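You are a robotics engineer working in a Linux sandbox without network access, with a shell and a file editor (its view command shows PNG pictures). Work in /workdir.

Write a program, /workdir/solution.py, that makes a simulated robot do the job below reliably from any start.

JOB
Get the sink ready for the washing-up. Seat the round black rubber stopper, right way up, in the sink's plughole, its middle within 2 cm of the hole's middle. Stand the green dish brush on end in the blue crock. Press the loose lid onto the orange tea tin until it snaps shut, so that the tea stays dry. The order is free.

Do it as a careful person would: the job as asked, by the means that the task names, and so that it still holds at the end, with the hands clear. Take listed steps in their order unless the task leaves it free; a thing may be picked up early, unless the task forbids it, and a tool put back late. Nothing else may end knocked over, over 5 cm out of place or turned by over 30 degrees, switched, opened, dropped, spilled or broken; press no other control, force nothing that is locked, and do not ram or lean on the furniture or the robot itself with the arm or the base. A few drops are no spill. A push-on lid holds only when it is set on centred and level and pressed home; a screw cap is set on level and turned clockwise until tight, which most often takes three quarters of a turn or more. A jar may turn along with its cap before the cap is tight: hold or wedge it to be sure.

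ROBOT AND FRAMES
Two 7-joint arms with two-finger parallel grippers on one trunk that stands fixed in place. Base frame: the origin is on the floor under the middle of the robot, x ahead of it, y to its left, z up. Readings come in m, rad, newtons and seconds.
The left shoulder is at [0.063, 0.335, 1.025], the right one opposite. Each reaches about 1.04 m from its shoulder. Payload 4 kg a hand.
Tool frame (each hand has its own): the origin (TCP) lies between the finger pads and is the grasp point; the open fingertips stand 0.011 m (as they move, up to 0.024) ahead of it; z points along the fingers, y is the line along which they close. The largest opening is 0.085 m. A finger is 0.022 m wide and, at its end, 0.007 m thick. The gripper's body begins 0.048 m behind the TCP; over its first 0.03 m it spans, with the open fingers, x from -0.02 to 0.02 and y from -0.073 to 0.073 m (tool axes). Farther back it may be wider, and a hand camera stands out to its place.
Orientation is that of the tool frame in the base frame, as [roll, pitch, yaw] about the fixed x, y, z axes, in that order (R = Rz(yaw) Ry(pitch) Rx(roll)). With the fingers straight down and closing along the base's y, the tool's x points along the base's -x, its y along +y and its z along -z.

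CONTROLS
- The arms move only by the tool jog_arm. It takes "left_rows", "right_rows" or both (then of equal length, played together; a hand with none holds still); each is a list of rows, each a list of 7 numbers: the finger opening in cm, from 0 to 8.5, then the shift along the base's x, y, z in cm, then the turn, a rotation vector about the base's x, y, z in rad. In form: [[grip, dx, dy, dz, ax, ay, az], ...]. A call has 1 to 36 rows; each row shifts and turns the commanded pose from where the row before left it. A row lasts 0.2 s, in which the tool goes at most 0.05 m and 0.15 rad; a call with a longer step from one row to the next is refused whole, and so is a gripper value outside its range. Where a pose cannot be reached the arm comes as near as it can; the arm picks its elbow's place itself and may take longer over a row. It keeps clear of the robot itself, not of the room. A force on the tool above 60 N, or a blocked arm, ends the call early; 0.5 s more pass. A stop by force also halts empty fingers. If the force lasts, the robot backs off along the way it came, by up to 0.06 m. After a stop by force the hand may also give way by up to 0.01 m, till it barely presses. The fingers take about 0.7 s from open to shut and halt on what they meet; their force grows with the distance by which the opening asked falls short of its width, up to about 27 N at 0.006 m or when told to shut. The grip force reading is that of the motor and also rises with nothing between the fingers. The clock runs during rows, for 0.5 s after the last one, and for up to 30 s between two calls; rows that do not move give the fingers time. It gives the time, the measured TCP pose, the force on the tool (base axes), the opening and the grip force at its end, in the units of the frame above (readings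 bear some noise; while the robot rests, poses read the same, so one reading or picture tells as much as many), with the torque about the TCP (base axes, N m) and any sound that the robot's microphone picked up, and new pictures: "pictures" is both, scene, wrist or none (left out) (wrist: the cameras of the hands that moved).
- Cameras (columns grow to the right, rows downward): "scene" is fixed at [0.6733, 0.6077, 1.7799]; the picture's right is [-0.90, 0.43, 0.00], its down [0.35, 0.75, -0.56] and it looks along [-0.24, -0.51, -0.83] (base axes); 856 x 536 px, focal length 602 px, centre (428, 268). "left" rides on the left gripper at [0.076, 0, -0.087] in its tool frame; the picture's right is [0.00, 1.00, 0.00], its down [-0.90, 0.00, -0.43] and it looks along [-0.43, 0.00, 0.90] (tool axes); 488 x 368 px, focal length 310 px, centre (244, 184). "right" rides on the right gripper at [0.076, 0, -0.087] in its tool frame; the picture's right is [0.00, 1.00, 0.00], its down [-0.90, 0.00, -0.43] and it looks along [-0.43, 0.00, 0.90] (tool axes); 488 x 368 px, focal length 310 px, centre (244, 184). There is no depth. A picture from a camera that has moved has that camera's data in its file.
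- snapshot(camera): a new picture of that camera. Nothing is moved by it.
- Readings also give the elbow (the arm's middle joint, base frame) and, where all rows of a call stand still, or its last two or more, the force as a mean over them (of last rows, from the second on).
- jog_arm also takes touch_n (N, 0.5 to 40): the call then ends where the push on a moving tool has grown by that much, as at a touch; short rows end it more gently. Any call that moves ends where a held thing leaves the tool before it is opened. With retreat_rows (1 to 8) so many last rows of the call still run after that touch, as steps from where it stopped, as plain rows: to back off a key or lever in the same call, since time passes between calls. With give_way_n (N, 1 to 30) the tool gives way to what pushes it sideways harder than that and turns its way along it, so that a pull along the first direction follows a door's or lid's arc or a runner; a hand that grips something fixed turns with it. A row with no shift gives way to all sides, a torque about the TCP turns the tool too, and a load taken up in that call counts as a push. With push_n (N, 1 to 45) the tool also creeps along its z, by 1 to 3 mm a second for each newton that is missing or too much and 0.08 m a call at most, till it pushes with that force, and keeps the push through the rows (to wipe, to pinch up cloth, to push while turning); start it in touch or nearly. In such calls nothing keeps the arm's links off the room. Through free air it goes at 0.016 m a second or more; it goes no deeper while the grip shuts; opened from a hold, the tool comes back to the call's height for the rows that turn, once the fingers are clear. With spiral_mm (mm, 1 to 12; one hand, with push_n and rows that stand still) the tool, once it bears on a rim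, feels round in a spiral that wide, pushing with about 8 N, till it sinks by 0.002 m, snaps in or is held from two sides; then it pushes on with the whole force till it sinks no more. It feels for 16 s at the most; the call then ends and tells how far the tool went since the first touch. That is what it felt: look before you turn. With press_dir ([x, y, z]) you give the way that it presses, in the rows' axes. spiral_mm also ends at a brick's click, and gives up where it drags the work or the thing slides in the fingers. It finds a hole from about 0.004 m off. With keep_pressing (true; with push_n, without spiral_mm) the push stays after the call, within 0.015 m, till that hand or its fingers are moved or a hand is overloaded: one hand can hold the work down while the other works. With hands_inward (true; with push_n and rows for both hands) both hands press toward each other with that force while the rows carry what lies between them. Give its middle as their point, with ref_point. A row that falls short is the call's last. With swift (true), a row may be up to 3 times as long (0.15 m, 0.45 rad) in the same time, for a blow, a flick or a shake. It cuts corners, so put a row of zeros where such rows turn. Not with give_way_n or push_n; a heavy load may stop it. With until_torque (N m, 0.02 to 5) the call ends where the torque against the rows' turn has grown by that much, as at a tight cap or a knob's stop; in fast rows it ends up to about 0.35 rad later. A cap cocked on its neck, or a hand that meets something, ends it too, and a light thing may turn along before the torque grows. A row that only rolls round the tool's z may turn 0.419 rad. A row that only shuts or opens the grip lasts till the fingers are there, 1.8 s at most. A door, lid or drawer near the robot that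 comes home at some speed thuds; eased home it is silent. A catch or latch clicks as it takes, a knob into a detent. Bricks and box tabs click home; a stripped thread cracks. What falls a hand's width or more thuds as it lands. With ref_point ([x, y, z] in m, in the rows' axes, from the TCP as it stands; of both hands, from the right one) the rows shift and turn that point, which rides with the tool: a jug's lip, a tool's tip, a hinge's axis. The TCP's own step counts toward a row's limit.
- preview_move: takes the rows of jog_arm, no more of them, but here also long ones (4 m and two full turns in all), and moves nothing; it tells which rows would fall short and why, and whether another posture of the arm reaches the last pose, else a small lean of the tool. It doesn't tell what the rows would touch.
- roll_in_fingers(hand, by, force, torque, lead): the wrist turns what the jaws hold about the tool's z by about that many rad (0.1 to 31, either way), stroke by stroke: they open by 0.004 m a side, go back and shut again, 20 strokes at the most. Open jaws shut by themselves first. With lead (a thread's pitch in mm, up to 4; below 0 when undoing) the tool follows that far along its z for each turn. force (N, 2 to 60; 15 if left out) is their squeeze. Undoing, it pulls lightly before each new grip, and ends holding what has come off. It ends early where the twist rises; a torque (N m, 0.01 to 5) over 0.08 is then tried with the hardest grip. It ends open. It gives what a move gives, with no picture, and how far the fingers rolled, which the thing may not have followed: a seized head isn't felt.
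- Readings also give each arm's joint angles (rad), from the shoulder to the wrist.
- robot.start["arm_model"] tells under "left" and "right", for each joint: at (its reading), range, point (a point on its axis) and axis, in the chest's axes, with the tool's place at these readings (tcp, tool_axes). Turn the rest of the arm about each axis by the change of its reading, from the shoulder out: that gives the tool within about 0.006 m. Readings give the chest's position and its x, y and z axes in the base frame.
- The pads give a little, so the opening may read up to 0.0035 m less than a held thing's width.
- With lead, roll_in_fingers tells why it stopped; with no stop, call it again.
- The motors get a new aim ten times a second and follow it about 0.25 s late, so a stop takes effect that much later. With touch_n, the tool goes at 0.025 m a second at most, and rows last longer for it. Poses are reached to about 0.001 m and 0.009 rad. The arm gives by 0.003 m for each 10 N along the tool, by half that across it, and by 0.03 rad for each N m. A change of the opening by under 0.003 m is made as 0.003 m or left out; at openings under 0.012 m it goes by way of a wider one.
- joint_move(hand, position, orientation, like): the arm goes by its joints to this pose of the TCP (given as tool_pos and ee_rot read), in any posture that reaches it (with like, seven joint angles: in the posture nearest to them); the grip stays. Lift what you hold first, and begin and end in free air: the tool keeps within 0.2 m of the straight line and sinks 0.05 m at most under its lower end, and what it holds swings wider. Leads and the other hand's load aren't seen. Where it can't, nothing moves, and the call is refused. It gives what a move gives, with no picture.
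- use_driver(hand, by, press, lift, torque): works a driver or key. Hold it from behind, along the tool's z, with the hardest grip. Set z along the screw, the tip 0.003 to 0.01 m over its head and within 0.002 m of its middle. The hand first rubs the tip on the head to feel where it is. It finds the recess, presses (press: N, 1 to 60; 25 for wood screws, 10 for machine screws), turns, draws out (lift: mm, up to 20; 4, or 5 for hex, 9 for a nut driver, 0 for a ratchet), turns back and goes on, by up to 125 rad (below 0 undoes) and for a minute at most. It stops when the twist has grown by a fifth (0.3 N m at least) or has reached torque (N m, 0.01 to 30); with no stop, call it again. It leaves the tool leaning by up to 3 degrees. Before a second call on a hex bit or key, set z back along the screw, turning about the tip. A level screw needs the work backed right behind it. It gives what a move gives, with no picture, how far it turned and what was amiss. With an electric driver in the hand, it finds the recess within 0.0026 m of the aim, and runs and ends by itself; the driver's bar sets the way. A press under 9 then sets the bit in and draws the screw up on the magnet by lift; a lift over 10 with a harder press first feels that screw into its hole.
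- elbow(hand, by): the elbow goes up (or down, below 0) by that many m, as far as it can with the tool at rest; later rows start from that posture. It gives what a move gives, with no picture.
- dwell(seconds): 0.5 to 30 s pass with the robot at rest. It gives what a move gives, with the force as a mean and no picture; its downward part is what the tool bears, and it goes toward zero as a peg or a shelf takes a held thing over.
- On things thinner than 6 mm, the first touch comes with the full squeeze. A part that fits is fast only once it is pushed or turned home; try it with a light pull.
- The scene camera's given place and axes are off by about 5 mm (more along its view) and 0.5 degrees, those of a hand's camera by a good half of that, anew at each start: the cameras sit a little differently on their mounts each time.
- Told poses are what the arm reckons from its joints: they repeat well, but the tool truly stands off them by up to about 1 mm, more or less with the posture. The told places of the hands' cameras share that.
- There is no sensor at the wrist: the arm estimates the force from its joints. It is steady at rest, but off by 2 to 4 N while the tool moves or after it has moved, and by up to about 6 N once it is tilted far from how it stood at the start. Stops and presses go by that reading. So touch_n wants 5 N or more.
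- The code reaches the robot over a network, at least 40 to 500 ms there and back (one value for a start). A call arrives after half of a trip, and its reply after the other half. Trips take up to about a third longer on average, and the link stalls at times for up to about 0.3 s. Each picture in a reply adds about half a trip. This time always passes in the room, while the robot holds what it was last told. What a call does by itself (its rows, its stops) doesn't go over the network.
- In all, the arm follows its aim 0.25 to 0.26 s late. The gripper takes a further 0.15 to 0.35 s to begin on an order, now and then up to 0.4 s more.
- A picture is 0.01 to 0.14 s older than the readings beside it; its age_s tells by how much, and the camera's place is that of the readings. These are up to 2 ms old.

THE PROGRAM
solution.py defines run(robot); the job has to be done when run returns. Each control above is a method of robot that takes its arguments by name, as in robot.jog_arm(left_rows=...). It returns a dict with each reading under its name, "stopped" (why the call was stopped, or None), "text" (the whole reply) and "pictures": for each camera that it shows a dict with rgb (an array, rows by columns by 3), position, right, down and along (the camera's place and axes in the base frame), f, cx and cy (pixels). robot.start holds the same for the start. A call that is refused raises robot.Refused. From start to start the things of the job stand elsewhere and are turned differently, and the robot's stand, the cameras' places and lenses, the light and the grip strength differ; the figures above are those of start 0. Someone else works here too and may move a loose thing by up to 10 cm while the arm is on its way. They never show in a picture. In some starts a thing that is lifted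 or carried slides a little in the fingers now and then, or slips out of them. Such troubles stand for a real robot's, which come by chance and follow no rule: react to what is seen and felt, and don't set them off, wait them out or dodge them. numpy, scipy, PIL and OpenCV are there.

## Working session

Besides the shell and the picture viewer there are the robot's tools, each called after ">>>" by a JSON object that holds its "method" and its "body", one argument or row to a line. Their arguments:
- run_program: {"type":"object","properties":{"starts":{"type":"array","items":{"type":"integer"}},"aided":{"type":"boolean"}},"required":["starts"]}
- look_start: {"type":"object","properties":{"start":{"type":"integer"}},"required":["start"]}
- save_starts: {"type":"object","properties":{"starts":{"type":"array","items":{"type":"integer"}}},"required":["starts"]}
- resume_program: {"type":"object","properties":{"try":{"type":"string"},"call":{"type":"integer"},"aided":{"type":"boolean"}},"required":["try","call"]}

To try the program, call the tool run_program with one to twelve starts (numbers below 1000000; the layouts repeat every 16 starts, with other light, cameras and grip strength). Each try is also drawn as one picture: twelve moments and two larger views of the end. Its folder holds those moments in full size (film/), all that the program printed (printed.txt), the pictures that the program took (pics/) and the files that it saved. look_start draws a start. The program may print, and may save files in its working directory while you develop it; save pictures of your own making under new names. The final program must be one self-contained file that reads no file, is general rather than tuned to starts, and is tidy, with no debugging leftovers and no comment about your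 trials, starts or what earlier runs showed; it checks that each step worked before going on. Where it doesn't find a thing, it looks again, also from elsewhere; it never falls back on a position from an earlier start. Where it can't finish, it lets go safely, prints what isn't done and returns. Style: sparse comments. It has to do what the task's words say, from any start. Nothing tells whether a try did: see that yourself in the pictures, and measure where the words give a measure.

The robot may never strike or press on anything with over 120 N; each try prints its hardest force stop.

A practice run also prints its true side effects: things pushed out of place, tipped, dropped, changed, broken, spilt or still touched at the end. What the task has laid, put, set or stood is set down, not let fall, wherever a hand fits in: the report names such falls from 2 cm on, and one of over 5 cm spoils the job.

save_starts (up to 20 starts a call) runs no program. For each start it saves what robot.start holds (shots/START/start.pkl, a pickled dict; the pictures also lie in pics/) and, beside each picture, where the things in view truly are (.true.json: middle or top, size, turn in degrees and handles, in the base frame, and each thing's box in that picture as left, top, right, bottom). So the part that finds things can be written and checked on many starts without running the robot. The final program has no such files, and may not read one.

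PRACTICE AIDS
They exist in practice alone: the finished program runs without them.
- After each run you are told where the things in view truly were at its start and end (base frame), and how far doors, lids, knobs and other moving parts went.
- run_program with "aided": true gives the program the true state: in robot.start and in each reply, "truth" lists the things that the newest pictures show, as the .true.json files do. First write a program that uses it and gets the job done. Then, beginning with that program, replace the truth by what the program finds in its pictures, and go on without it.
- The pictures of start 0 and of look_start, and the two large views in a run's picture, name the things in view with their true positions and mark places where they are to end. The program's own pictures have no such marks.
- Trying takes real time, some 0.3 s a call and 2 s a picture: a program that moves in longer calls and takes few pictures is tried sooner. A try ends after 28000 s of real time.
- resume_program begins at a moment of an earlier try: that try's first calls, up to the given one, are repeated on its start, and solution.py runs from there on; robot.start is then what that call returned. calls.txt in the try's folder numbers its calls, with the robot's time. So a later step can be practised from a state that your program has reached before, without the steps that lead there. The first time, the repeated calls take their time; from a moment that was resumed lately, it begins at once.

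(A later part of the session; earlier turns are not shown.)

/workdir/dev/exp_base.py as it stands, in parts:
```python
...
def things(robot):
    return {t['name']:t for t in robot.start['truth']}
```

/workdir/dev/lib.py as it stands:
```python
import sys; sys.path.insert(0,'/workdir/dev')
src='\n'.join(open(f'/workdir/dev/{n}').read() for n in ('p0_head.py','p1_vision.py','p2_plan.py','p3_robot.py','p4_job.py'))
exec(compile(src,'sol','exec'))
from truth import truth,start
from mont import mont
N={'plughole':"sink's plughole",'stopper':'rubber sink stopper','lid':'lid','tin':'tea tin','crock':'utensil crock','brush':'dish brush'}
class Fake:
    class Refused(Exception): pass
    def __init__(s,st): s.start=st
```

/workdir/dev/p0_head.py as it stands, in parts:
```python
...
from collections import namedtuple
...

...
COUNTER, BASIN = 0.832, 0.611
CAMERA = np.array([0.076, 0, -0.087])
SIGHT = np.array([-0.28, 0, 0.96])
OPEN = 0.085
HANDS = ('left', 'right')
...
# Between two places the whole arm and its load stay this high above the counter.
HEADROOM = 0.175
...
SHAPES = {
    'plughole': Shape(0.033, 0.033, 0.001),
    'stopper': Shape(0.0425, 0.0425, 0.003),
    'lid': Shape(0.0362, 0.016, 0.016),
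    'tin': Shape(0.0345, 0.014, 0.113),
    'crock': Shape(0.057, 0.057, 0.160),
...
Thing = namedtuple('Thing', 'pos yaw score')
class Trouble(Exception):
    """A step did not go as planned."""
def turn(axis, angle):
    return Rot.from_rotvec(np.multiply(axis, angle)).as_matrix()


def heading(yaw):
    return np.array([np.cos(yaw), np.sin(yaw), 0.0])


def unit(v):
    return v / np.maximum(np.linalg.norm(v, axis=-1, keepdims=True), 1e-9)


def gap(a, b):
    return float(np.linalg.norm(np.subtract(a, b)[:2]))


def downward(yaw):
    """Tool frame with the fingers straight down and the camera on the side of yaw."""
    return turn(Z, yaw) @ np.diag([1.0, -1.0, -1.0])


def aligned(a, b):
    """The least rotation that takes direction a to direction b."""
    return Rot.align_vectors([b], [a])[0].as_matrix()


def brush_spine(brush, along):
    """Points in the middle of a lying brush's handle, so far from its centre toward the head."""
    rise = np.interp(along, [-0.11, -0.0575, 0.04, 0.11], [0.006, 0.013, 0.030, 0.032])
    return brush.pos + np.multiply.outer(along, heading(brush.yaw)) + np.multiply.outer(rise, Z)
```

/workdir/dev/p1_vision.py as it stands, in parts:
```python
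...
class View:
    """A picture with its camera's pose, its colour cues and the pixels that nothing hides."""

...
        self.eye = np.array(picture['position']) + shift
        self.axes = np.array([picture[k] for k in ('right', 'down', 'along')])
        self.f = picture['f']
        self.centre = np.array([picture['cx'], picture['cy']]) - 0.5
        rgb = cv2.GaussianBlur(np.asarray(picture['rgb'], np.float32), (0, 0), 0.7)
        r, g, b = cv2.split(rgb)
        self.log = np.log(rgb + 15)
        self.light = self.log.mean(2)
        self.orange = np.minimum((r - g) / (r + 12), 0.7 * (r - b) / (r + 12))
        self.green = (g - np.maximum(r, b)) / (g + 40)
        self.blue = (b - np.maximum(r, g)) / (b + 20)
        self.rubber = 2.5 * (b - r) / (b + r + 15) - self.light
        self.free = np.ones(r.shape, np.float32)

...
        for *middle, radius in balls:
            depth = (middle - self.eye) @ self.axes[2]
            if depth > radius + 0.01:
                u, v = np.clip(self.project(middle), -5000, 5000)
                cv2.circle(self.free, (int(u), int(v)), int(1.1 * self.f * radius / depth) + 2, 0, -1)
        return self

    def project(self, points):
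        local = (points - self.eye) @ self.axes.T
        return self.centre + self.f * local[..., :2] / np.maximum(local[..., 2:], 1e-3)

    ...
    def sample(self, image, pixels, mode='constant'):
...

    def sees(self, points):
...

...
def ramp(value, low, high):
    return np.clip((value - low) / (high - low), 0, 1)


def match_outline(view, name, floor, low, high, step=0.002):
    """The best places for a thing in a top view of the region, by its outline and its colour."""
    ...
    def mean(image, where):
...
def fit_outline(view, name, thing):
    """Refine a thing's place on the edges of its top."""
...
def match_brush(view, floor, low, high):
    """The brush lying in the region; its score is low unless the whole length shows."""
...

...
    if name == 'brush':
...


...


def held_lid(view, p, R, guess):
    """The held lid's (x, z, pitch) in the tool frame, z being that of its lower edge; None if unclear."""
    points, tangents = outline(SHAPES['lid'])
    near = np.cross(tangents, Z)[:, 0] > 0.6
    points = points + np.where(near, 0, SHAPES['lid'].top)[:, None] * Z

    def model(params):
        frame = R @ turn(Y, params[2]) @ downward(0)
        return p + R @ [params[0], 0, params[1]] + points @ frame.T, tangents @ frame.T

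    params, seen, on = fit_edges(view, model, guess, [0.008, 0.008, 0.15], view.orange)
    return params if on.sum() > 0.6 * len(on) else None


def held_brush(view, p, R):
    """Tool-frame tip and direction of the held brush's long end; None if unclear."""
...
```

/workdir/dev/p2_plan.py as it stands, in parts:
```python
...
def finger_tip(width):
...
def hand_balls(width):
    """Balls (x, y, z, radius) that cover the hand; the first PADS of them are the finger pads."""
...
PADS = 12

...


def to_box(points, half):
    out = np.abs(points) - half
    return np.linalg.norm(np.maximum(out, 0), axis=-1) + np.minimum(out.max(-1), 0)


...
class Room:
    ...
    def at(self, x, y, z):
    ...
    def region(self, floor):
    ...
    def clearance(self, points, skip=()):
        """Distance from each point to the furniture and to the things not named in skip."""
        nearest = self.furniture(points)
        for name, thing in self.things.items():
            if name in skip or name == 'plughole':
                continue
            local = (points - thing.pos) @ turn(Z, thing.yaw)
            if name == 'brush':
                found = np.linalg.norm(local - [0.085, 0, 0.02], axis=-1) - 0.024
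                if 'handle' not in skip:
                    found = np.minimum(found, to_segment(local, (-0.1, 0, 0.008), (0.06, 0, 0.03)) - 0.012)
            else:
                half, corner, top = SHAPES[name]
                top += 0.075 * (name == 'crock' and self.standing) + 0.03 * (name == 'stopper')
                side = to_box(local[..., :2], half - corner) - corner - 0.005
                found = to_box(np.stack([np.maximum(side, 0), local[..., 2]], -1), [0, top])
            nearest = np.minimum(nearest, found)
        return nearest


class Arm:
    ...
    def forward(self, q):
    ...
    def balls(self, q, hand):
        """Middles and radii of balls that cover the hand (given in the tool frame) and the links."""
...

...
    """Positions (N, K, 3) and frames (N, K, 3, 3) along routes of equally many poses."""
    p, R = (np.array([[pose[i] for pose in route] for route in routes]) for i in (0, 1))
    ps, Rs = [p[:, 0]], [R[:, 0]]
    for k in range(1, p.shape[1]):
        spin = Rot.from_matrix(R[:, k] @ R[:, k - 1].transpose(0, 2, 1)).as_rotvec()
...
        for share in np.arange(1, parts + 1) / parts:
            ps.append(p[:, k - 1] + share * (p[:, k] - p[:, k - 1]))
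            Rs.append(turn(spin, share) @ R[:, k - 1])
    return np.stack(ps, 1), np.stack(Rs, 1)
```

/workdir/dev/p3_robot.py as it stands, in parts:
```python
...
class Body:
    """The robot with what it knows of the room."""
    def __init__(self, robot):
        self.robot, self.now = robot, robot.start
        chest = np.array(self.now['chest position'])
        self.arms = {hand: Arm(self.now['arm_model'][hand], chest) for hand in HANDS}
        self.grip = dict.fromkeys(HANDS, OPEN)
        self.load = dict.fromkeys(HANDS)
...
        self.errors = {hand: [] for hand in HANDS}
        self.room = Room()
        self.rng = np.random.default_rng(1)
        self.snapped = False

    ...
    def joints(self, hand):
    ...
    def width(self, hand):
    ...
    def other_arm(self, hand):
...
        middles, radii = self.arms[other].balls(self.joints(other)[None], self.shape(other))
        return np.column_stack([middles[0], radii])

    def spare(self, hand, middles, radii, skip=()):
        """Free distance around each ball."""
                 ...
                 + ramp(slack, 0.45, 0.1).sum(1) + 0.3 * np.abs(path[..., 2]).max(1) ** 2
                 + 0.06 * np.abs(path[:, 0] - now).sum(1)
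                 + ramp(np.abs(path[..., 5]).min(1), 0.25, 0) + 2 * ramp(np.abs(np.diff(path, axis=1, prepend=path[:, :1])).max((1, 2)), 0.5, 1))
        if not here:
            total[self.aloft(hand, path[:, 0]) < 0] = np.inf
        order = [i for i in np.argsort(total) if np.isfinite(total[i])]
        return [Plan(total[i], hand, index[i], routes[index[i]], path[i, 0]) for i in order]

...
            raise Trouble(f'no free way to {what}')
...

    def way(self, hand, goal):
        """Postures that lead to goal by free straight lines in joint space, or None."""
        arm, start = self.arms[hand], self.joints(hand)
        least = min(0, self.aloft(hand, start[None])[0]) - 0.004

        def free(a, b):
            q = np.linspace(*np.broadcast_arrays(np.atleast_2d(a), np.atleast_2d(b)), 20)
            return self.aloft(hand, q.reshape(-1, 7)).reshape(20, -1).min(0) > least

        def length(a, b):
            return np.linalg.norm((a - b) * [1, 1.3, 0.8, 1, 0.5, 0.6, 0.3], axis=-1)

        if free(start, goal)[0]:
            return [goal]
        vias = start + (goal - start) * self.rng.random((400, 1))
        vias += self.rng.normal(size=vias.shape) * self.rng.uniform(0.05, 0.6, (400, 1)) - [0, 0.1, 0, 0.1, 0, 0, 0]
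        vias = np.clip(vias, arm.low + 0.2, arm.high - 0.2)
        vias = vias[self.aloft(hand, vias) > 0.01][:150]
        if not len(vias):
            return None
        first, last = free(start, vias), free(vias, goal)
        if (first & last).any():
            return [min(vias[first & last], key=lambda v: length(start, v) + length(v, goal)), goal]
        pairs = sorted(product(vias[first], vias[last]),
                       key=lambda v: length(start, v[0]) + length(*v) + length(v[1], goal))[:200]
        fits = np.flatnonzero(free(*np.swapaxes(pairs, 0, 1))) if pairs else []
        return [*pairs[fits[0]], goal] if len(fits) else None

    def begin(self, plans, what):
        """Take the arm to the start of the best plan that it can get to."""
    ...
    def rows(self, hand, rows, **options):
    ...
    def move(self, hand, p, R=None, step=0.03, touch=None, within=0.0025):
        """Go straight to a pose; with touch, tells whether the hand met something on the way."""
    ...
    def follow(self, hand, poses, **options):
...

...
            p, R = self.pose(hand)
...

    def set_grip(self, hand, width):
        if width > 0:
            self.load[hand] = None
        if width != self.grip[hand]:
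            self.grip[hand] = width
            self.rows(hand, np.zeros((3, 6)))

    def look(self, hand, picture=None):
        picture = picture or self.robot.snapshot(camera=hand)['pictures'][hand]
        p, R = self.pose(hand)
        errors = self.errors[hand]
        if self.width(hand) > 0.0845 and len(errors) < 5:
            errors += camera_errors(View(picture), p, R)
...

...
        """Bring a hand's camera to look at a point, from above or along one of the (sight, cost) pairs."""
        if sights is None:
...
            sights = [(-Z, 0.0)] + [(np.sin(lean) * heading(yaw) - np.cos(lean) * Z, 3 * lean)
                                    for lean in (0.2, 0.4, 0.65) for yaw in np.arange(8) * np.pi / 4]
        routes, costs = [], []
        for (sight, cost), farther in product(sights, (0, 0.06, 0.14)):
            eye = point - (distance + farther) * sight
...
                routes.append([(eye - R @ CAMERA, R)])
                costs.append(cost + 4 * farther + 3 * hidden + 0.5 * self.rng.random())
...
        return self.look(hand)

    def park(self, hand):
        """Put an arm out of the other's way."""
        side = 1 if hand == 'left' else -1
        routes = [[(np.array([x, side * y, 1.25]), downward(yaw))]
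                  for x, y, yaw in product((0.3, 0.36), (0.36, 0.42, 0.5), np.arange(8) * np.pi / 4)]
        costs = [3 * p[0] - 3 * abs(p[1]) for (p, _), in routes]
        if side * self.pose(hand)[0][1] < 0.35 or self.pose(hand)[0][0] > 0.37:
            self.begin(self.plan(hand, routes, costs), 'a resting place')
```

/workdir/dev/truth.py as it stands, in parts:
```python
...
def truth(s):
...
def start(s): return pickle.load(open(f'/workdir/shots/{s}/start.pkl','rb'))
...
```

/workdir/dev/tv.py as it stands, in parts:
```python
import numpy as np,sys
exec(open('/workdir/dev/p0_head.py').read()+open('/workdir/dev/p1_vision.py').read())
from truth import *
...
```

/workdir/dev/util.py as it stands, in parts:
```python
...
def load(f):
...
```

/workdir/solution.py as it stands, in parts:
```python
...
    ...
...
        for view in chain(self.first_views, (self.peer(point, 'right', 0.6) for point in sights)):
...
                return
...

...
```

```bash
cd /workdir; python3 - <<'E'
import re
def sub(f,a,b,n=1):
    s=open(f).read(); assert a in s,(f,a); open(f,'w').write(s.replace(a,b,n))
sub('dev/p1_vision.py','def __init__(self, picture, shift=0.0, balls=()):','def __init__(self, picture, shift=0.0):')
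sub('dev/p1_vision.py','''        self.free = np.ones(r.shape, np.float32)
        for *middle''','''        self.free = np.ones(r.shape, np.float32)

    def hide(self, balls):
        for *middle''')
sub('dev/p1_vision.py','''int(1.1 * self.f * radius / depth) + 2, 0, -1)
''','''int(1.1 * self.f * radius / depth) + 2, 0, -1)
        return self
''')
sub('dev/p1_vision.py','''def held_lid(''','''def match(view, name, floor, low, high):
    if name == 'brush':
        return match_brush(view, floor, low, high)
    thing = match_outline(view, name, floor, low, high)
    return fit_outline(view, name, thing) if name != 'plughole' and thing.score > 0.4 else thing


def brush_in_place(view, brush):
    """Whether the part of the brush that is in view lies where it was found."""
    along = np.arange(-0.14, 0.141, 0.005)
    points = brush_spine(brush, along)
    green = view.sample(cv2.dilate(view.green, np.ones((5, 5), np.uint8)), view.project(points)) > 0.1
    seen = view.sees(points)
    body, beyond = green[seen & (np.abs(along) < 0.092)], green[seen & (np.abs(along) > 0.125)]
    return len(body) > 3 and body.mean() > 0.8 and beyond.sum() < 3


def held_lid(''')
sub('dev/p2_plan.py','def dense(routes, parts=3):','def dense(routes):')
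sub('dev/p2_plan.py','''        for share in np.arange(1, parts + 1) / parts:''','''        parts = 1 + int(max(np.linalg.norm(p[:, k] - p[:, k - 1], axis=1).max() / 0.045,
                            np.linalg.norm(spin, axis=1).max() / 0.35))
        for share in np.arange(1, parts + 1) / parts:''')
sub('dev/p2_plan.py','''def to_box(''','''def placed(balls, p, R):
    return np.column_stack([p + balls[:, :3] @ R.T, balls[:, 3]])


def to_box(''')
sub('dev/p3_robot.py','''        own = hand_balls(self.width(hand))[:PADS + 8] * [1, 1, 1, 1.15]
        own[:, :3] = p + own[:, :3] @ R.T
        return View(picture, R @ np.median(errors, 0) if errors else 0.0, np.r_[own, self.other_arm(hand)])''','''        own = placed(hand_balls(self.width(hand))[:PADS + 8] * [1, 1, 1, 1.15], p, R)
        return View(picture, R @ np.median(errors, 0) if errors else 0.0).hide(own).hide(self.other_arm(hand))''')
sub('dev/p3_robot.py','''        plans = []
        for hand in hands:
            routes, costs = [], []''','''        distance = max(distance, COUNTER + HEADROOM + 0.13 - point[2])
        plans = []
        for hand in hands:
            routes, costs = [], []''')
sub('dev/p3_robot.py','''        self.errors = {hand''','''        self.exit = {hand: [] for hand in HANDS}
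        self.errors = {hand''')
sub('dev/p3_robot.py','''    def set_grip(''','''    def withdraw(self, hand):
        """Back the hand off and raise it by the way it came."""
        if self.exit[hand]:
            p, R = self.pose(hand)
            self.move(hand, p + (-0.04 * R[:, 2] if self.load[hand] is None else 0.03 * Z), within=0.02)
        for p in self.exit[hand]:
            if p[2] > self.pose(hand)[0][2]:
                self.move(hand, p, step=0.04, within=0.005)
        self.exit[hand] = []

    def set_grip(''')
sub('dev/p3_robot.py','other = HANDS[1 - HANDS.index(hand)]','other = OTHER[hand]')
sub('dev/p0_head.py',"HANDS = ('left', 'right')\n","HANDS = ('left', 'right')\nOTHER = {'left': 'right', 'right': 'left'}\n")
E
cat > dev/p4_job.py <<'E'
# ---------------------------------------------------------------- the job

# Scores from which a match counts: with a second view that agrees, and on its own.
LIKELY = {'plughole': 0.5, 'stopper': 0.6, 'lid': 0.55, 'tin': 0.55, 'crock': 0.55, 'brush': 0.8}
SURE = {'plughole': 0.65, 'stopper': 0.85, 'lid': 0.75, 'tin': 2.0, 'crock': 0.8, 'brush': 0.8}
TRAVEL = COUNTER + HEADROOM + 0.045
CROCK_FLOOR = COUNTER + 0.013
RIM = COUNTER + SHAPES['tin'].top
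LID_SEAT = RIM - 0.013

Grasp = namedtuple('Grasp', 'p R cost held')


def top_of(name, thing):
    return thing.pos + (SHAPES[name].top if name in SHAPES else 0.02) * Z


def fingertip_drop(R, width):
    """How far the lowest corner of the fingers lies under the TCP."""
    return np.abs(R[2]) @ [0.011, width / 2 + 0.007, finger_tip(width)]


def stopper_grasps(stopper):
    for yaw, lean in product(np.arange(12) * np.pi / 6, (0, -0.2, 0.2)):
        R = downward(yaw) @ turn(Y, lean)
        p = stopper.pos + 0.022 * Z - 0.012 * R[:, 2]
        yield Grasp(p, R, 6 * abs(lean), R.T @ (stopper.pos - p))


def lid_grasps(lid):
    for quarter, lean in product(range(4), (0, -0.25, 0.25)):
        R = downward(lid.yaw + quarter * np.pi / 2) @ turn(Y, lean)
        p = lid.pos + 0.008 * Z - (fingertip_drop(R, 0.08) - 0.007) * R[:, 2]
        x, _, z = R.T @ (lid.pos - p)
        yield Grasp(p, R, 10 * abs(lean), np.array([x, z, -lean]))


def brush_grasps(brush):
    """Grasps near one end, with the fingers leaning toward the end that is to go down."""
    holds = ((-0.075, 0.0), (-0.06, 0.3), (-0.088, 0.6), (0.045, 0.6), (0.055, 0.6))
    for (along, cost), lean, side, roll in product(holds, (0, 0.2, 0.35, 0.55, 0.75), (0, np.pi), (0, -0.3, 0.3)):
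        end = -np.sign(along)
        down = end * heading(brush.yaw)
        R = turn(down, roll) @ turn(np.cross(down, Z), lean) @ downward(brush.yaw + side)
        spot, tip = brush_spine(brush, [along, 0.108 * end])
        drop = max(fingertip_drop(R, 0.02), fingertip_drop(R, 0.045))
        depth = (brush.pos[2] + 0.003 + drop - spot[2]) / -R[2, 2]
        if depth < 0.021:
            p = spot - depth * R[:, 2]
            tip[2] = brush.pos[2] + (0.02 if end > 0 else 0.006)
            yield Grasp(p, R, cost + 3 * abs(roll) + abs(lean - 0.5), (R.T @ (tip - p), R.T @ unit(tip - spot)))


def lid_balls(held):
    x, z, pitch = held
    middles = np.array(list(product((-0.024, 0, 0.024), (-0.024, 0, 0.024), [-0.008]))) @ turn(Y, pitch).T
    return np.column_stack([middles + [x, 0, z], np.full(9, 0.018)])


def brush_balls(held):
    tip, line = held
    return np.column_stack([tip - np.outer(np.linspace(0.02, 0.2, 6), line), np.full(6, 0.025)])


def lid_route(tin, held, yaw, side):
    """Hook one corner of the tilted lid over the tin's corner, draw it tight, level it and lower it."""
    x, z, pitch = held
    out = heading(yaw + side * np.pi / 4)
    level = downward(yaw) @ turn(Y, -pitch)

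    def pose(beyond, height, tilt):
        T = turn(np.cross(Z, out), tilt)
        middle = top_of('tin', tin) + (0.048 + beyond) * out + height * Z - 0.048 * T @ out
        return middle - T @ level @ [x, 0, z], T @ level

    watch = pose(0, 0.09, 0)[0] - 0.05 * heading(yaw)
    return [(watch, level), pose(0.006, 0.014, 0.19), pose(0.006, -0.005, 0.19), pose(-0.005, -0.005, 0.19),
            pose(-0.005, -0.005, 0), pose(-0.004, -0.022, 0)]


def brush_route(crock, held, yaw, lean):
    """Lower the brush into the crock with the fingers closing along yaw, then draw the hand back and up."""
    tip, line = held
    line = unit(line * [1, 0, 1])
    across = heading(yaw)
    down = turn(across, lean) @ -Z
    R = np.column_stack([down, across, np.cross(down, across)]) @ np.array([line, Y, np.cross(line, Y)])
    stand = crock.pos * [1, 1, 0] + CROCK_FLOOR * Z - R @ tip
    back = stand - 0.06 * R[:, 2]
    return [(stand + 0.195 * Z, R), (stand, R), (back, R), (back + 0.13 * Z, R)]


class Job(Body):
    """Finding the things, and the three steps."""

    def __init__(self, robot):
        super().__init__(robot)
        self.things = self.room.things
        self.held = self.source = None
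        self.first_views = [self.look(hand, robot.start['pictures'][hand]) for hand in HANDS]

    def holder(self):
        return next((hand for hand in HANDS if self.load[hand] is not None), None)

    def find_plughole(self):
        sights = [np.array([0.55, y, BASIN]) for y in (-0.25, -0.45, -0.1)]
        for view in chain(self.first_views, (self.peer(point, ['right'], 0.6) for point in sights)):
            hole = match(view, 'plughole', BASIN, (0.3, -0.7), (0.9, 0.0))
            if hole.score > SURE['plughole']:
                self.things['plughole'] = hole
                return
        raise Trouble('the plughole is not to be found')

    def search(self, names, floors, views=()):
        """Look around until each of the things is found; a doubtful match gets a closer look."""
        sightings = {name: [] for name in names}
        leads = [(1.0, name, self.things[name]) for name in names if name in self.things]
        lookouts = {COUNTER: [(-0.05, 0.55), (-0.2, 0.8), (0.12, 0.38), (0.12, 0.75), (-0.22, 0.38), (-0.05, 0.95),
                              (0.15, 0.0)],
                    BASIN: [(-0.16, 0.08), (-0.16, -0.1)]}
        lookouts = [self.room.at(*place, floor) for floor in floors for place in lookouts[floor]]
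        views, closer = list(views), 0
        while sightings:
            leads = sorted((lead for lead in leads if lead[1] in sightings), key=lambda lead: lead[0])
            if views:
                view = views.pop()
            elif leads and closer < 2:
                closer += 1
                view = self.glance(top_of(*leads.pop()[1:]), 0.33)
            elif lookouts:
                closer = 0
                view = self.glance(lookouts.pop(0), 0.48)
            else:
                raise Trouble(f'not found: {", ".join(sightings)}')
            for name, floor in product(list(sightings) if view else [], floors):
                thing = match(view, name, floor, *self.room.region(floor))
                if name not in sightings or thing.score < 0.4:
                    continue
                agrees = any(gap(thing.pos, earlier.pos) < 0.012 for earlier in sightings[name])
                if thing.score > (LIKELY if agrees else SURE)[name]:
                    self.things[name] = thing
                    del sightings[name]
                else:
                    sightings[name].append(thing)
                    leads.append((thing.score, name, thing))

    def glance(self, point, distance):
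        """A view of a point by an empty hand on its side of the robot, or None if there is no way there."""
        near = 'left' if point[1] > 0 else 'right'
        for hand in (near, OTHER[near]):
            if self.load[hand] is None:
                with suppress(Trouble):
                    self.make_room(hand, point)
                    return self.peer(point, hand, distance)

    def make_room(self, hand, point):
        if gap(self.pose(OTHER[hand])[0], point) < 0.4 and self.load[OTHER[hand]] is None:
            self.park(OTHER[hand])

    def review(self, view, name, reach=0.13):
        """A thing's place as the view shows it, if it shows near the known one."""
        known = self.things[name]
        if name == 'brush' and brush_in_place(view, known):
            return known
        thing = match(view, name, known.pos[2], known.pos[:2] - reach, known.pos[:2] + reach)
        if thing.score < LIKELY[name]:
            raise Trouble(f'the {name} is not where it was')
        period = {'lid': np.pi / 2, 'tin': np.pi / 2, 'brush': 2 * np.pi}.get(name)
        spin = (thing.yaw - known.yaw + period / 2) % period - period / 2 if period else 0.0
        self.things[name] = thing._replace(yaw=known.yaw + spin)
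        return self.things[name]

    def confirm(self, view, name):
        known, thing = self.things[name], self.review(view, name)
        if gap(known.pos, thing.pos) > 0.015 or abs(known.yaw - thing.yaw) > 0.2:
            raise Trouble(f'the {name} has been moved')
        return thing

    def way_down(self, p, R):
        """Poses from the travelling height to p; into the basin they lead past the spout."""
        near = p - 0.045 * R[:, 2]
        if p[2] < COUNTER:
            return [(self.room.at(-0.16, 0.02, z), R) for z in (TRAVEL + 0.02, 0.76)] + [(near, R), (p, R)]
        return [(near * [1, 1, 0] + max(TRAVEL + 0.04, near[2] + 0.03) * Z, R), (near, R), (p, R)]

    def pick_plans(self, name, hands, grasps, opening):
        routes = [self.way_down(grasp.p, grasp.R) for grasp in grasps]
        skip = ('handle',) if name == 'brush' else (name,)
        return [plan for hand in hands for plan in self.plan(hand, routes, [g.cost for g in grasps], opening, skip)]

    def pick(self, name, plans, grasps, opening, widths, balls):
        """Take hold of a thing by the best of the plans, looking again on the way down."""
        planned = self.things[name]
        plan = self.begin(plans, f'the {name}')
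        hand, grasp = plan.hand, grasps[plan.index]
        self.exit[hand] = [p for p, _ in plan.route[-3::-1]]
        if len(plan.route) == 3:
            self.confirm(self.look(hand), name)
        self.set_grip(hand, opening)
        self.follow(hand, plan.route[1:-1], step=0.025)
        for _ in range(3):
            thing = self.confirm(self.look(hand), name)
            spin = turn(Z, thing.yaw - planned.yaw)
            p, R = thing.pos + spin @ (grasp.p - planned.pos), spin @ grasp.R
            miss = np.linalg.norm(self.pose(hand)[0] - p + 0.045 * R[:, 2])
            self.move(hand, p - 0.045 * R[:, 2], R, within=0.0012)
            if miss < 0.004:
                break
        if self.move(hand, p, R, touch=6) and self.pose(hand)[0][2] > p[2] + 0.004:
            raise Trouble(f'a finger came down on the {name}')
        self.set_grip(hand, 0)
        if not widths[0] < self.width(hand) < widths[1]:
            self.set_grip(hand, opening)
            raise Trouble(f'the fingers missed the {name}')
        self.held, self.source, self.load[hand] = grasp.held, (name, p, R), balls(grasp.held)
        del self.things[name]
        self.move(hand, p + 0.025 * Z, step=0.01)

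    def seat_stopper(self):
        hand = 'right'
        if not self.holder():
            self.search(['stopper'], [BASIN])
            if gap(self.things['stopper'].pos, self.things['plughole'].pos) < 0.012:
                return True
            self.park('left')
            grasps = list(stopper_grasps(self.things['stopper']))
            self.pick('stopper', self.pick_plans('stopper', [hand], grasps, 0.05), grasps, 0.05, (0.008, 0.03),
                      lambda foot: np.array([[*foot, 0.02]]))
        p, R = self.pose(hand)
        middle = self.room.at(-0.12, 0, BASIN + 0.06)
        routes, costs = [], []
        for spin in np.arange(-16, 17) * np.pi / 12:
            frames = [turn(Z, share * spin) @ R for share in (0, 0.5, 1)]
            seat = self.things['plughole'].pos + 0.002 * Z - frames[2] @ self.held
            routes.append([(p, R)] + [(middle, frame) for frame in frames] + [(seat + 0.025 * Z, frames[2]), (seat, frames[2])])
            costs.append(0.2 * abs(spin))
        route = self.best(self.plan(hand, routes, costs, 0.05, here=True), 'the plughole').route
        self.exit[hand] = [self.room.at(-0.16, 0.02, z) for z in (0.76, TRAVEL + 0.02)]
        self.follow(hand, route[1:-1], step=0.02)
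        seat, R = route[-1]
        if not self.move(hand, seat - 0.012 * Z, R, touch=5) or self.pose(hand)[0][2] > seat[2] + 0.012:
            raise Trouble('the stopper does not come to rest in the plughole')
        self.set_grip(hand, 0.05)
        self.things['stopper'] = self.things['plughole']
        self.move(hand, seat + 0.06 * Z)
        return gap(self.review(self.look(hand), 'stopper').pos, self.things['plughole'].pos) < 0.012

    def close_tin(self):
        if not self.holder():
            self.search(['lid'], [COUNTER, BASIN])
            self.park('right')
            grasps = list(lid_grasps(self.things['lid']))
            self.pick('lid', self.pick_plans('lid', ['left'], grasps, OPEN), grasps, OPEN, (0.072, 0.084), lid_balls)
        hand = self.holder()
        self.withdraw(hand)
        self.set_lid(hand)
        return self.press_lid(hand)

    def set_lid(self, hand):
        tin = self.things['tin']
        ways = list(product(np.arange(4) * np.pi / 2, (-1, 1)))
        routes = [lid_route(tin, self.held, tin.yaw + quarter, side)[:4] for quarter, side in ways]
        plan = self.begin(self.plan(hand, routes, np.zeros(8), skip=['tin']), 'the tin')
        quarter, side = ways[plan.index]
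        self.exit[hand] = [plan.route[0][0]]
        view = self.look(hand)
        held = held_lid(view, *self.pose(hand), self.held)
        if held is not None:
            self.held, self.load[hand] = held, lid_balls(held)
        tin = self.confirm(view.hide(placed(self.load[hand], *self.pose(hand))), 'tin')
        route = lid_route(tin, self.held, tin.yaw + quarter, side)
        self.move(hand, *route[1], step=0.02, within=0.0012)
        for pose in route[2:-1]:
            if self.move(hand, *pose, step=0.003, touch=6):
                break
        touched = self.move(hand, *route[-1], step=0.002, touch=5)
        p, R = self.pose(hand)
        edge = (p + R @ [self.held[0], 0, self.held[1]])[2]
        if not touched or edge > LID_SEAT + 0.005:
            raise Trouble('the lid does not slip over the rim')
        self.snapped = False
        self.set_grip(hand, OPEN)
        self.things['lid'] = tin._replace(pos=tin.pos * [1, 1, 0] + LID_SEAT * Z)
        self.move(hand, p + 0.06 * Z)

    def press_lid(self, hand):
        lid = self.confirm(self.look(hand), 'lid')
        self.things['tin'] = lid._replace(pos=lid.pos * [1, 1, 0] + COUNTER * Z)
        self.set_grip(hand, 0)
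        p = top_of('lid', lid) + finger_tip(0) * Z
        R = downward(np.arctan2(*self.pose(hand)[1][1::-1, 0]))
        self.move(hand, p + 0.012 * Z, R)
        self.move(hand, p - 0.008 * Z, R, step=0.004, touch=5)
        for force in (20, 30, 38, 45):
            if not self.snapped:
                self.rows(hand, np.zeros((10, 6)), push_n=force)
        return self.snapped

    def crock_plans(self, hand, held, here=False):
        yaws, leans = np.arange(16) * np.pi / 8, (0, -0.15, 0.15)
        if here:
            yaws = [np.arctan2(*self.pose(hand)[1][1::-1, 1])]
        routes = [brush_route(self.things['crock'], held, yaw, lean) for yaw, lean in product(yaws, leans)]
        costs = [2 * route[0][1][2, 2] + 2 for route in routes]
        return self.plan(hand, routes, costs, 0.045, ['brush'], here)

    def pick_brush(self):
        self.search(['brush'], [COUNTER, BASIN])
        for hand in HANDS:
            self.park(hand)
        grasps = list(brush_grasps(self.things['brush']))
        plans, tried = [], set()
        for plan in sorted(self.pick_plans('brush', HANDS, grasps, 0.045), key=lambda plan: plan.cost):
            if (plan.hand, plan.index) not in tried and len(plans) < 4 and len(tried) < 12:
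                tried.add((plan.hand, plan.index))
                plans += [plan._replace(cost=plan.cost + then.cost)
                          for then in self.crock_plans(plan.hand, grasps[plan.index].held)[:1]]
        self.pick('brush', plans, grasps, 0.045, (0.008, 0.035), brush_balls)

    def watch_brush(self, hand):
        """Bring the other hand to see the held brush and the crock from the side."""
        across = np.arctan2(*self.pose(hand)[1][1::-1, 1])
        sights = [(np.cos(dip) * heading(across + side + off) - np.sin(dip) * Z, 2 * abs(off) + 2 * abs(dip - 0.55))
                  for side, off, dip in product((0, np.pi), (0, -0.4, 0.4, -0.8, 0.8), (0.4, 0.6, 0.8))]
        return self.peer(top_of('crock', self.things['crock']) + 0.07 * Z, OTHER[hand], 0.36, sights)

    def stand_brush(self):
        if not self.holder():
            self.pick_brush()
        hand = self.holder()
        self.withdraw(hand)
        self.begin(self.crock_plans(hand, self.held), 'the crock')
        view = self.watch_brush(hand)
        self.held = held_brush(view, *self.pose(hand)) or self.held
        self.load[hand] = brush_balls(self.held)
        self.confirm(view, 'crock')
        route = self.best(self.crock_plans(hand, self.held, here=True), 'the crock').route
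        self.move(hand, *route[0])
        self.exit[hand] = [route[0][0]]
        stand, R = route[1]
        if not self.move(hand, stand - 0.02 * Z, R, touch=5) or self.pose(hand)[0][2] > stand[2] + 0.025:
            raise Trouble('the brush does not reach the bottom of the crock')
        self.set_grip(hand, 0.045)
        self.room.standing = True
        self.exit[hand] = [p for p, _ in route[2:]]
        self.withdraw(hand)
        return True

    def recover(self):
        """Come to rest aloft, with the empty hands open."""
        for hand in HANDS:
            for _ in range(2):
                with suppress(Trouble):
                    if self.load[hand] is not None:
                        self.rows(hand, np.zeros((4, 6)))
                    self.withdraw(hand)
                    if self.load[hand] is None:
                        self.set_grip(hand, OPEN)
                    break

    def attempt(self, step, tries=6):
        for _ in range(tries):
            try:
                if step():
                    return True
            except Trouble as trouble:
                print(trouble)
            finally:
                self.recover()
        return False

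    def survey(self):
        if 'plughole' not in self.things:
            self.find_plughole()
        views, self.first_views = self.first_views, []
        self.search([name for name in ('crock', 'tin', 'lid', 'brush') if name not in self.things], [COUNTER], views)
        return True


def run(robot):
    job = Job(robot)
    job.attempt(job.survey, 2)
    for step, aim in ((job.seat_stopper, 'stopper'), (job.close_tin, 'lid'), (job.stand_brush, 'brush')):
        if not job.attempt(step):
            print('Not done:', aim)
E
python3 - <<'E'
def sub(f,a,b,n=1):
    s=open(f).read(); assert a in s,(f,a); open(f,'w').write(s.replace(a,b,n))
sub('/workdir/dev/p0_head.py','from itertools import product','from contextlib import suppress\nfrom itertools import chain, product')
s=open('/workdir/dev/p3_robot.py').read()
a=s.index('    def peer(');b=s.index('    def park(')
s=s[:a]+'''    def peer(self, point, hand, distance, sights=None):
        """Bring a hand's camera to look at a point, from above or along one of the (sight, cost) pairs."""
        if sights is None:
            distance = max(distance, COUNTER + HEADROOM + 0.13 - point[2])
            sights = [(-Z, 0.0)] + [(np.sin(lean) * heading(yaw) - np.cos(lean) * Z, 3 * lean)
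                                    for lean in (0.2, 0.4, 0.65) for yaw in np.arange(8) * np.pi / 4]
        routes, costs = [], []
        for (sight, cost), farther in product(sights, (0, 0.06, 0.14)):
            eye = point - (distance + farther) * sight
            line = np.linspace(eye, point - 0.1 * sight, 12)
            hidden = ramp(self.spare(hand, line, -0.035).min(), 0.075, 0.035)
            for R in turn(sight, np.arange(8)[:, None] * np.pi / 4) @ aligned(SIGHT, sight):
                routes.append([(eye - R @ CAMERA, R)])
                costs.append(cost + 4 * farther + 3 * hidden + 0.5 * self.rng.random())
        self.begin(self.plan(hand, routes, costs), 'a place to look from')
        return self.look(hand)

'''+s[b:]
s=s.replace('''    def way(self''','''    @staticmethod
    def best(plans, what):
        if not plans:
            raise Trouble(f'no free way to {what}')
        return plans[0]

    def way(self''')
open('/workdir/dev/p3_robot.py','w').write(s)
sub('/workdir/dev/p4_job.py',"self.peer(point, ['right'], 0.6)","self.peer(point, 'right', 0.6)")
E
cat > dev/p5_debug.py <<'E'


import time as _time, sys as _sys, pickle as _pickle
_N = {'plughole': "sink's plughole", 'stopper': 'rubber sink stopper', 'lid': 'lid', 'tin': 'tea tin', 'crock': 'utensil crock', 'brush': 'dish brush'}
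_T = {}
_C = [0]
_log = open('log.txt', 'w')
def _p(*a):
    print(f'[{_C[0]}]', *a, file=_log, flush=True)
def _f(v, k=1000, d=1):
    return np.round(np.array(v, float) * k, d).tolist()
class _Spy:
    def __init__(s, r):
        s.r = r; s.start = r.start; s.Refused = r.Refused; s.note(r.start)
    def note(s, o):
        for t in o.get('truth') or []:
            old = _T.get(t['name'])
            if old and 'centre' in t and np.linalg.norm(np.subtract(old['centre'], t['centre'])) > 0.003:
                _p('   T', t['name'], t['centre'], t['yaw'], t['tilt'])
            _T[t['name']] = t
    def __getattr__(s, n):
        def f(**k):
            _C[0] += 1
            o = getattr(s.r, n)(**k); s.note(o)
            if o.get('stopped') or o.get('heard'):
                h = k.get('hand') or ('left' if 'left_rows' in k else 'right')
                _p('   stop', n, (o.get('stopped') or '')[:70], o.get('heard'), o.get(h + '_tool_pos'), o.get(h + '_contact_force'))
            return o
        return f
_match = match
def match(view, name, floor, low, high):
    t = _match(view, name, floor, low, high); T = _T.get(_N[name]); e = ''
    if T:
        per = 360 if name == 'brush' else 90
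        e = (_f((t.pos - T.get('centre', T.get('top')))[:2]), round((np.degrees(t.yaw) - T['yaw'] + per / 2) % per - per / 2, 1) if name in ('lid', 'tin', 'brush') else '')
    if t.score > 0.3: _p('  match', name, floor, round(t.score, 2), _f(t.pos[:2], 1, 3), e)
    return t
def _wrap(o, n, show):
    g = getattr(o, n) if not isinstance(o, dict) else o[n]
    def f(*a, **k):
        t0 = _time.process_time()
        try:
            r = g(*a, **k)
        except Trouble as t:
            _p(n, 'TROUBLE', str(t)[:100]); raise
        s = show(a, r)
        if s is not None: _p(n, s, f'{_time.process_time() - t0:.1f}s')
        return r
    if isinstance(o, dict): o[n] = f
    else: setattr(o, n, f)
_wrap(Job, 'plan', lambda a, r: (a[1], len(a[2]), len(r), round(r[0].cost, 2) if r else None) if not r or len(a[2][0]) > 1 else None)
_wrap(Job, 'begin', lambda a, r: (a[2], r.hand, round(r.cost, 2), _f(r.route[0][0], 1, 3), _f(r.route[0][1][:, 2], 1, 2), _f(a[0].joints(r.hand) - r.posture, 1, 1) if np.abs(a[0].joints(r.hand) - r.posture).max() > .15 else ''))
_wrap(Job, 'set_grip', lambda a, r: (a[1], a[2], a[0].width(a[1]), _f(a[0].pose(a[1])[0], 1, 4)) if a[2] == 0 else None)
for _n in ('seat_stopper', 'close_tin', 'stand_brush', 'survey'):
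    _wrap(Job, _n, lambda a, r: (r, a[0].now['time_s']))
_wrap(globals(), 'held_lid', lambda a, r: (_f(a[3]), None if r is None else _f(r), _f(a[2].T @ (np.array(_T['lid']['centre']) - a[1])) if 'lid' in _T else ''))
_wrap(globals(), 'held_brush', lambda a, r: None if r is None else (_f(r[0]), _f(r[1], 1, 2)))
_wrap(globals(), 'brush_in_place', lambda a, r: r)
_pick = Job.pick
def _pk(self, name, *a):
    _pick(self, name, *a); _p('picked', name, [_f(x) for x in self.held] if name == 'brush' else _f(self.held))
Job.pick = _pk
_views = []
_look = Body.look
def _lk(self, hand, picture=None):
    v = _look(self, hand, picture)
    _views.append(dict(call=_C[0], hand=hand, eye=v.eye, free=np.packbits(v.free > 0), truth=dict(_T), pose=self.pose(hand), width=self.width(hand), held=getattr(self, 'held', None) if self.holder() else None))
    return v
Body.look = _lk
_run = run
def run(robot):
    try:
        _run(_Spy(robot))
    finally:
        _pickle.dump(_views, open('views.pkl', 'wb'))
E
cat > dev/build.sh <<'E'
#!/bin/sh
cd /workdir/dev
python3 - "$@" <<'P'
import sys
parts=['p0_head.py','p1_vision.py','p2_plan.py','p3_robot.py','p4_job.py']
s='\n\n\n'.join(open(p).read().strip('\n') for p in parts)+'\n'
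if 'final' not in sys.argv: s+=open('p5_debug.py').read()
compile(s,'solution.py','exec')
open('../solution.py','w').write(s)
print(len(s.splitlines()),'lines')
P
E
chmod +x dev/build.sh; dev/build.sh
cat > dev/tp.py <<'E'
from lib import *
import time
def setup(s):
    S=start(s);T=truth(s); hole=np.array(T["sink's plughole"]['top'])
    T.setdefault('lid',{'centre':hole+[-.159,.707,0],'yaw':0})
    j=Job(Fake(S))
    for n in N:
        t=T[N[n]]; c=np.array(t.get('centre',t.get('top')),float); c[2]=BASIN if n in('plughole','stopper') else COUNTER
        j.things[n]=Thing(c,np.radians(t['yaw']),1)
    def swing(hand,goal):
        p,R,_,_=j.arms[hand].forward(goal[None]); j.now=dict(j.now)
        j.now[hand+'_joint angles']=goal; j.now[hand+'_tool_pos']=p[0]; j.now[hand+'_ee_rot']=Rot.from_matrix(R[0]).as_euler('xyz')
    j.swing=swing
    return j
if __name__=='__main__':
  for s in map(int,sys.argv[1:]):
    j=setup(s); t0=time.time()
    for h in HANDS: j.park(h)
    t1=time.time()
    g=list(stopper_grasps(j.things['stopper'])); P=j.pick_plans('stopper',['right'],g,.05)
    out=f'{s} park {t1-t0:.1f} stop {len(P)} {P[0].cost if P else 0:.1f} {time.time()-t1:.1f}s';t1=time.time()
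    g=list(lid_grasps(j.things['lid'])); P=j.pick_plans('lid',['left'],g,OPEN)
    out+=f' | lid {len(P)} {P[0].cost if P else 0:.1f} {time.time()-t1:.1f}s';t1=time.time()
    tin=j.things['tin']; routes=[lid_route(tin,g[0].held,tin.yaw+q*np.pi/2,sd)[:4] for q in range(4) for sd in(-1,1)]
    P=j.plan('left',routes,np.zeros(8),skip=['tin','lid'])
    out+=f' | tin {len(P)} {P[0].cost if P else 0:.1f}';t1=time.time()
    del j.things['lid']
    g=list(brush_grasps(j.things['brush'])); P=sorted(j.pick_plans('brush',HANDS,g,.045),key=lambda p:p.cost)
    out+=f' | brush {len(g)} {len(P)} {time.time()-t1:.1f}s';t1=time.time()
    if P:
        G=g[P[0].index]; C=j.crock_plans(P[0].hand,G.held)
        out+=f' {P[0].hand} {P[0].cost:.1f} z{G.R[:,2].round(2)} tip{G.held[0].round(3)} crock {len(C)} {C[0].cost if C else 0:.1f} {time.time()-t1:.1f}s'
    print(out,flush=True)
E
sed -i "s/^src=''.join/src='\\\\n'.join/" dev/lib.py; python3 dev/tp.py 0 1 2
```

```text
1209 lines
0 park 0.1 stop 139 0.2 0.3s | lid 61 0.2 0.1s | tin 49 0.2 | brush 78 120 0.2s left 2.1 z[ 0.19 -0.4  -0.9 ] tip[0.136 0.007 0.08 ] crock 0 0.0 0.0s
1 park 0.1 stop 137 0.8 0.3s | lid 53 0.2 0.1s | tin 43 0.1 | brush 78 127 0.2s left 1.5 z[ 0.33  0.08 -0.94] tip[-0.175 -0.     0.074] crock 108 1.4 0.2s
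2 park 0.1 stop 132 0.6 0.3s | lid 66 0.2 0.1s | tin 46 0.2 | brush 78 106 0.2s left 2.3 z[ 0.53  0.24 -0.81] tip[-0.118  0.007  0.106] crock 0 0.0 0.0s
```

```bash
cd /workdir; python3 - <<'E'
def sub(f,a,b,n=1):
    s=open(f).read(); assert a in s,(f,a); open(f,'w').write(s.replace(a,b,n))
sub('dev/p2_plan.py','''- corner - 0.005
''','''- corner - 0.005
                if name == 'crock' and not self.standing:
                    side = np.maximum(side, -0.012 - side)
''')
E
python3 dev/tp.py 0 1 2 3 4 5 6 7 8 9 10 11 12 13 14 15 | cut -c1-230
```

```text
0 park 0.1 stop 139 0.2 0.3s | lid 61 0.2 0.1s | tin 49 0.2 | brush 78 120 0.2s left 2.1 z[ 0.19 -0.4  -0.9 ] tip[0.136 0.007 0.08 ] crock 12 3.7 0.1s
1 park 0.1 stop 137 0.8 0.3s | lid 53 0.2 0.1s | tin 43 0.1 | brush 78 127 0.2s left 1.5 z[ 0.33  0.08 -0.94] tip[-0.175 -0.     0.074] crock 108 1.4 0.2s
2 park 0.1 stop 132 0.6 0.3s | lid 66 0.2 0.1s | tin 46 0.2 | brush 78 106 0.2s left 2.3 z[ 0.53  0.24 -0.81] tip[-0.118  0.007  0.106] crock 36 2.8 0.2s
3 park 0.1 stop 134 0.8 0.3s | lid 39 0.8 0.1s | tin 35 0.3 | brush 78 319 0.4s left 1.2 z[-0.04 -0.52 -0.85] tip[0.147 0.    0.101] crock 76 1.1 0.2s
4 park 0.2 stop 136 1.0 0.3s | lid 65 0.2 0.1s | tin 48 0.2 | brush 78 170 0.2s right 2.1 z[ 0.38  0.36 -0.85] tip[0.126 0.    0.105] crock 130 1.3 0.2s
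5 park 0.1 stop 133 1.0 0.3s | lid 64 0.2 0.1s | tin 42 0.2 | brush 78 308 0.4s left 1.4 z[ 0.46  0.25 -0.85] tip[-0.118 -0.     0.099] crock 33 2.6 0.1s
6 park 0.1 stop 138 0.8 0.3s | lid 60 0.1 0.1s | tin 44 0.1 | brush 78 60 0.1s left 0.7 z[ 0.15 -0.13 -0.98] tip[ 0.181 -0.     0.046] crock 13 3.2 0.2s
7 park 0.1 stop 131 1.0 0.3s | lid 64 0.2 0.1s | tin 14 0.6 | brush 78 272 0.3s left 1.3 z[ 0.22 -0.27 -0.94] tip[0.135 0.    0.074] crock 0 0.0 0.0s
8 park 0.1 stop 128 1.0 0.3s | lid 67 0.2 0.1s | tin 26 0.3 | brush 78 60 0.1s left 0.4 z[ 0.27 -0.22 -0.94] tip[ 0.175 -0.     0.074] crock 40 1.8 0.2s
9 park 0.1 stop 138 0.8 0.3s | lid 60 0.1 0.1s | tin 41 0.3 | brush 78 350 0.4s left 1.3 z[ 0.33 -0.08 -0.94] tip[ 0.135 -0.     0.074] crock 0 0.0 0.0s
10 park 0.1 stop 20 1.9 0.1s | lid 68 0.1 0.1s | tin 48 0.2 | brush 78 69 0.1s right 2.3 z[ 0.36  0.46 -0.81] tip[ 0.118 -0.007  0.106] crock 40 2.5 0.2s
11 park 0.1 stop 139 0.2 0.3s | lid 55 0.2 0.1s | tin 24 0.5 | brush 78 182 0.3s left 1.3 z[ 0.34 -0.07 -0.94] tip[ 0.135 -0.     0.074] crock 0 0.0 0.0s
12 park 0.1 stop 130 0.8 0.3s | lid 39 0.3 0.1s | tin 44 0.1 | brush 78 112 0.2s left 1.5 z[ 0.  0. -1.] tip[0.153 0.    0.021] crock 0 0.0 0.0s
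13 park 0.1 stop 141 0.3 0.3s | lid 56 0.2 0.1s | tin 40 0.3 | brush 78 83 0.2s right 2.2 z[ 0.33  0.29 -0.9 ] tip[ 0.136 -0.007  0.08 ] crock 32 3.4 0.1s
14 park 0.1 stop 137 0.8 0.3s | lid 65 0.1 0.1s | tin 39 0.3 | brush 78 75 0.2s right 0.4 z[ 0.34  0.07 -0.94] tip[ 0.175 -0.     0.074] crock 64 1.6 0.2s
15 park 0.1 stop 128 1.4 0.3s | lid 30 1.0 0.1s | tin 45 0.1 | brush 78 465 0.6s right 0.4 z[ 0.01  0.34 -0.94] tip[ 0.175 -0.     0.074] crock 75 1.7 0.2s
```

```bash
cd /workdir; dev/build.sh
```

```text
1211 lines
```

>>> {"method": "run_program", "body": {
  "starts": [1],
  "aided": true
}}

```text
start 1: the program ran to its end; ended at 216 s after 107 calls; force stops 0; side effects: none; picture: runs/008_start1/film.png
truly, at the start (base frame, m): rubber sink stopper middle [0.42, -0.22, 0.627], turned -90.0 degrees; sink's plughole top [0.639, -0.337, 0.612], turned -90.0 degrees; dish brush middle [0.702, 0.18, 0.851], turned 13.0 degrees; utensil crock middle [0.619, 0.011, 0.912], turned 1.0 degrees; tea tin middle [0.619, 0.414, 0.888], turned 104.0 degrees; lid middle [0.48, 0.37, 0.841], turned -90.0 degrees
truly, at the end (base frame, m): rubber sink stopper middle [0.64, -0.338, 0.628], turned 165.0 degrees; sink's plughole top [0.639, -0.337, 0.612], turned -90.0 degrees; dish brush middle [0.623, 0.042, 0.941], turned -92.0 degrees; utensil crock middle [0.619, 0.011, 0.912], turned 1.0 degrees; tea tin middle [0.623, 0.43, 0.888], turned 103.0 degrees; blue peeler middle [0.927, 0.202, 0.995], turned -90.0 degrees; tap spout middle [0.783, -0.32, 1.132], turned to 0.0 degrees (shut 0.0, open -50.0)
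truly, parts that move: tap spout turns from 0 (shut) to -50 (open) degrees: 0 at the start, 0 to 0 on the way, 0 at the end; tap lever turns from 0 (shut) to 36 (open) degrees: -0 at the start, -0 to -0 on the way, -0 at the end; tap heat collar turns from 0 (shut) to 40 (open) degrees: 0 at the start, 0 to 0 on the way, 0 at the end
the lid does not slip over the rim
```

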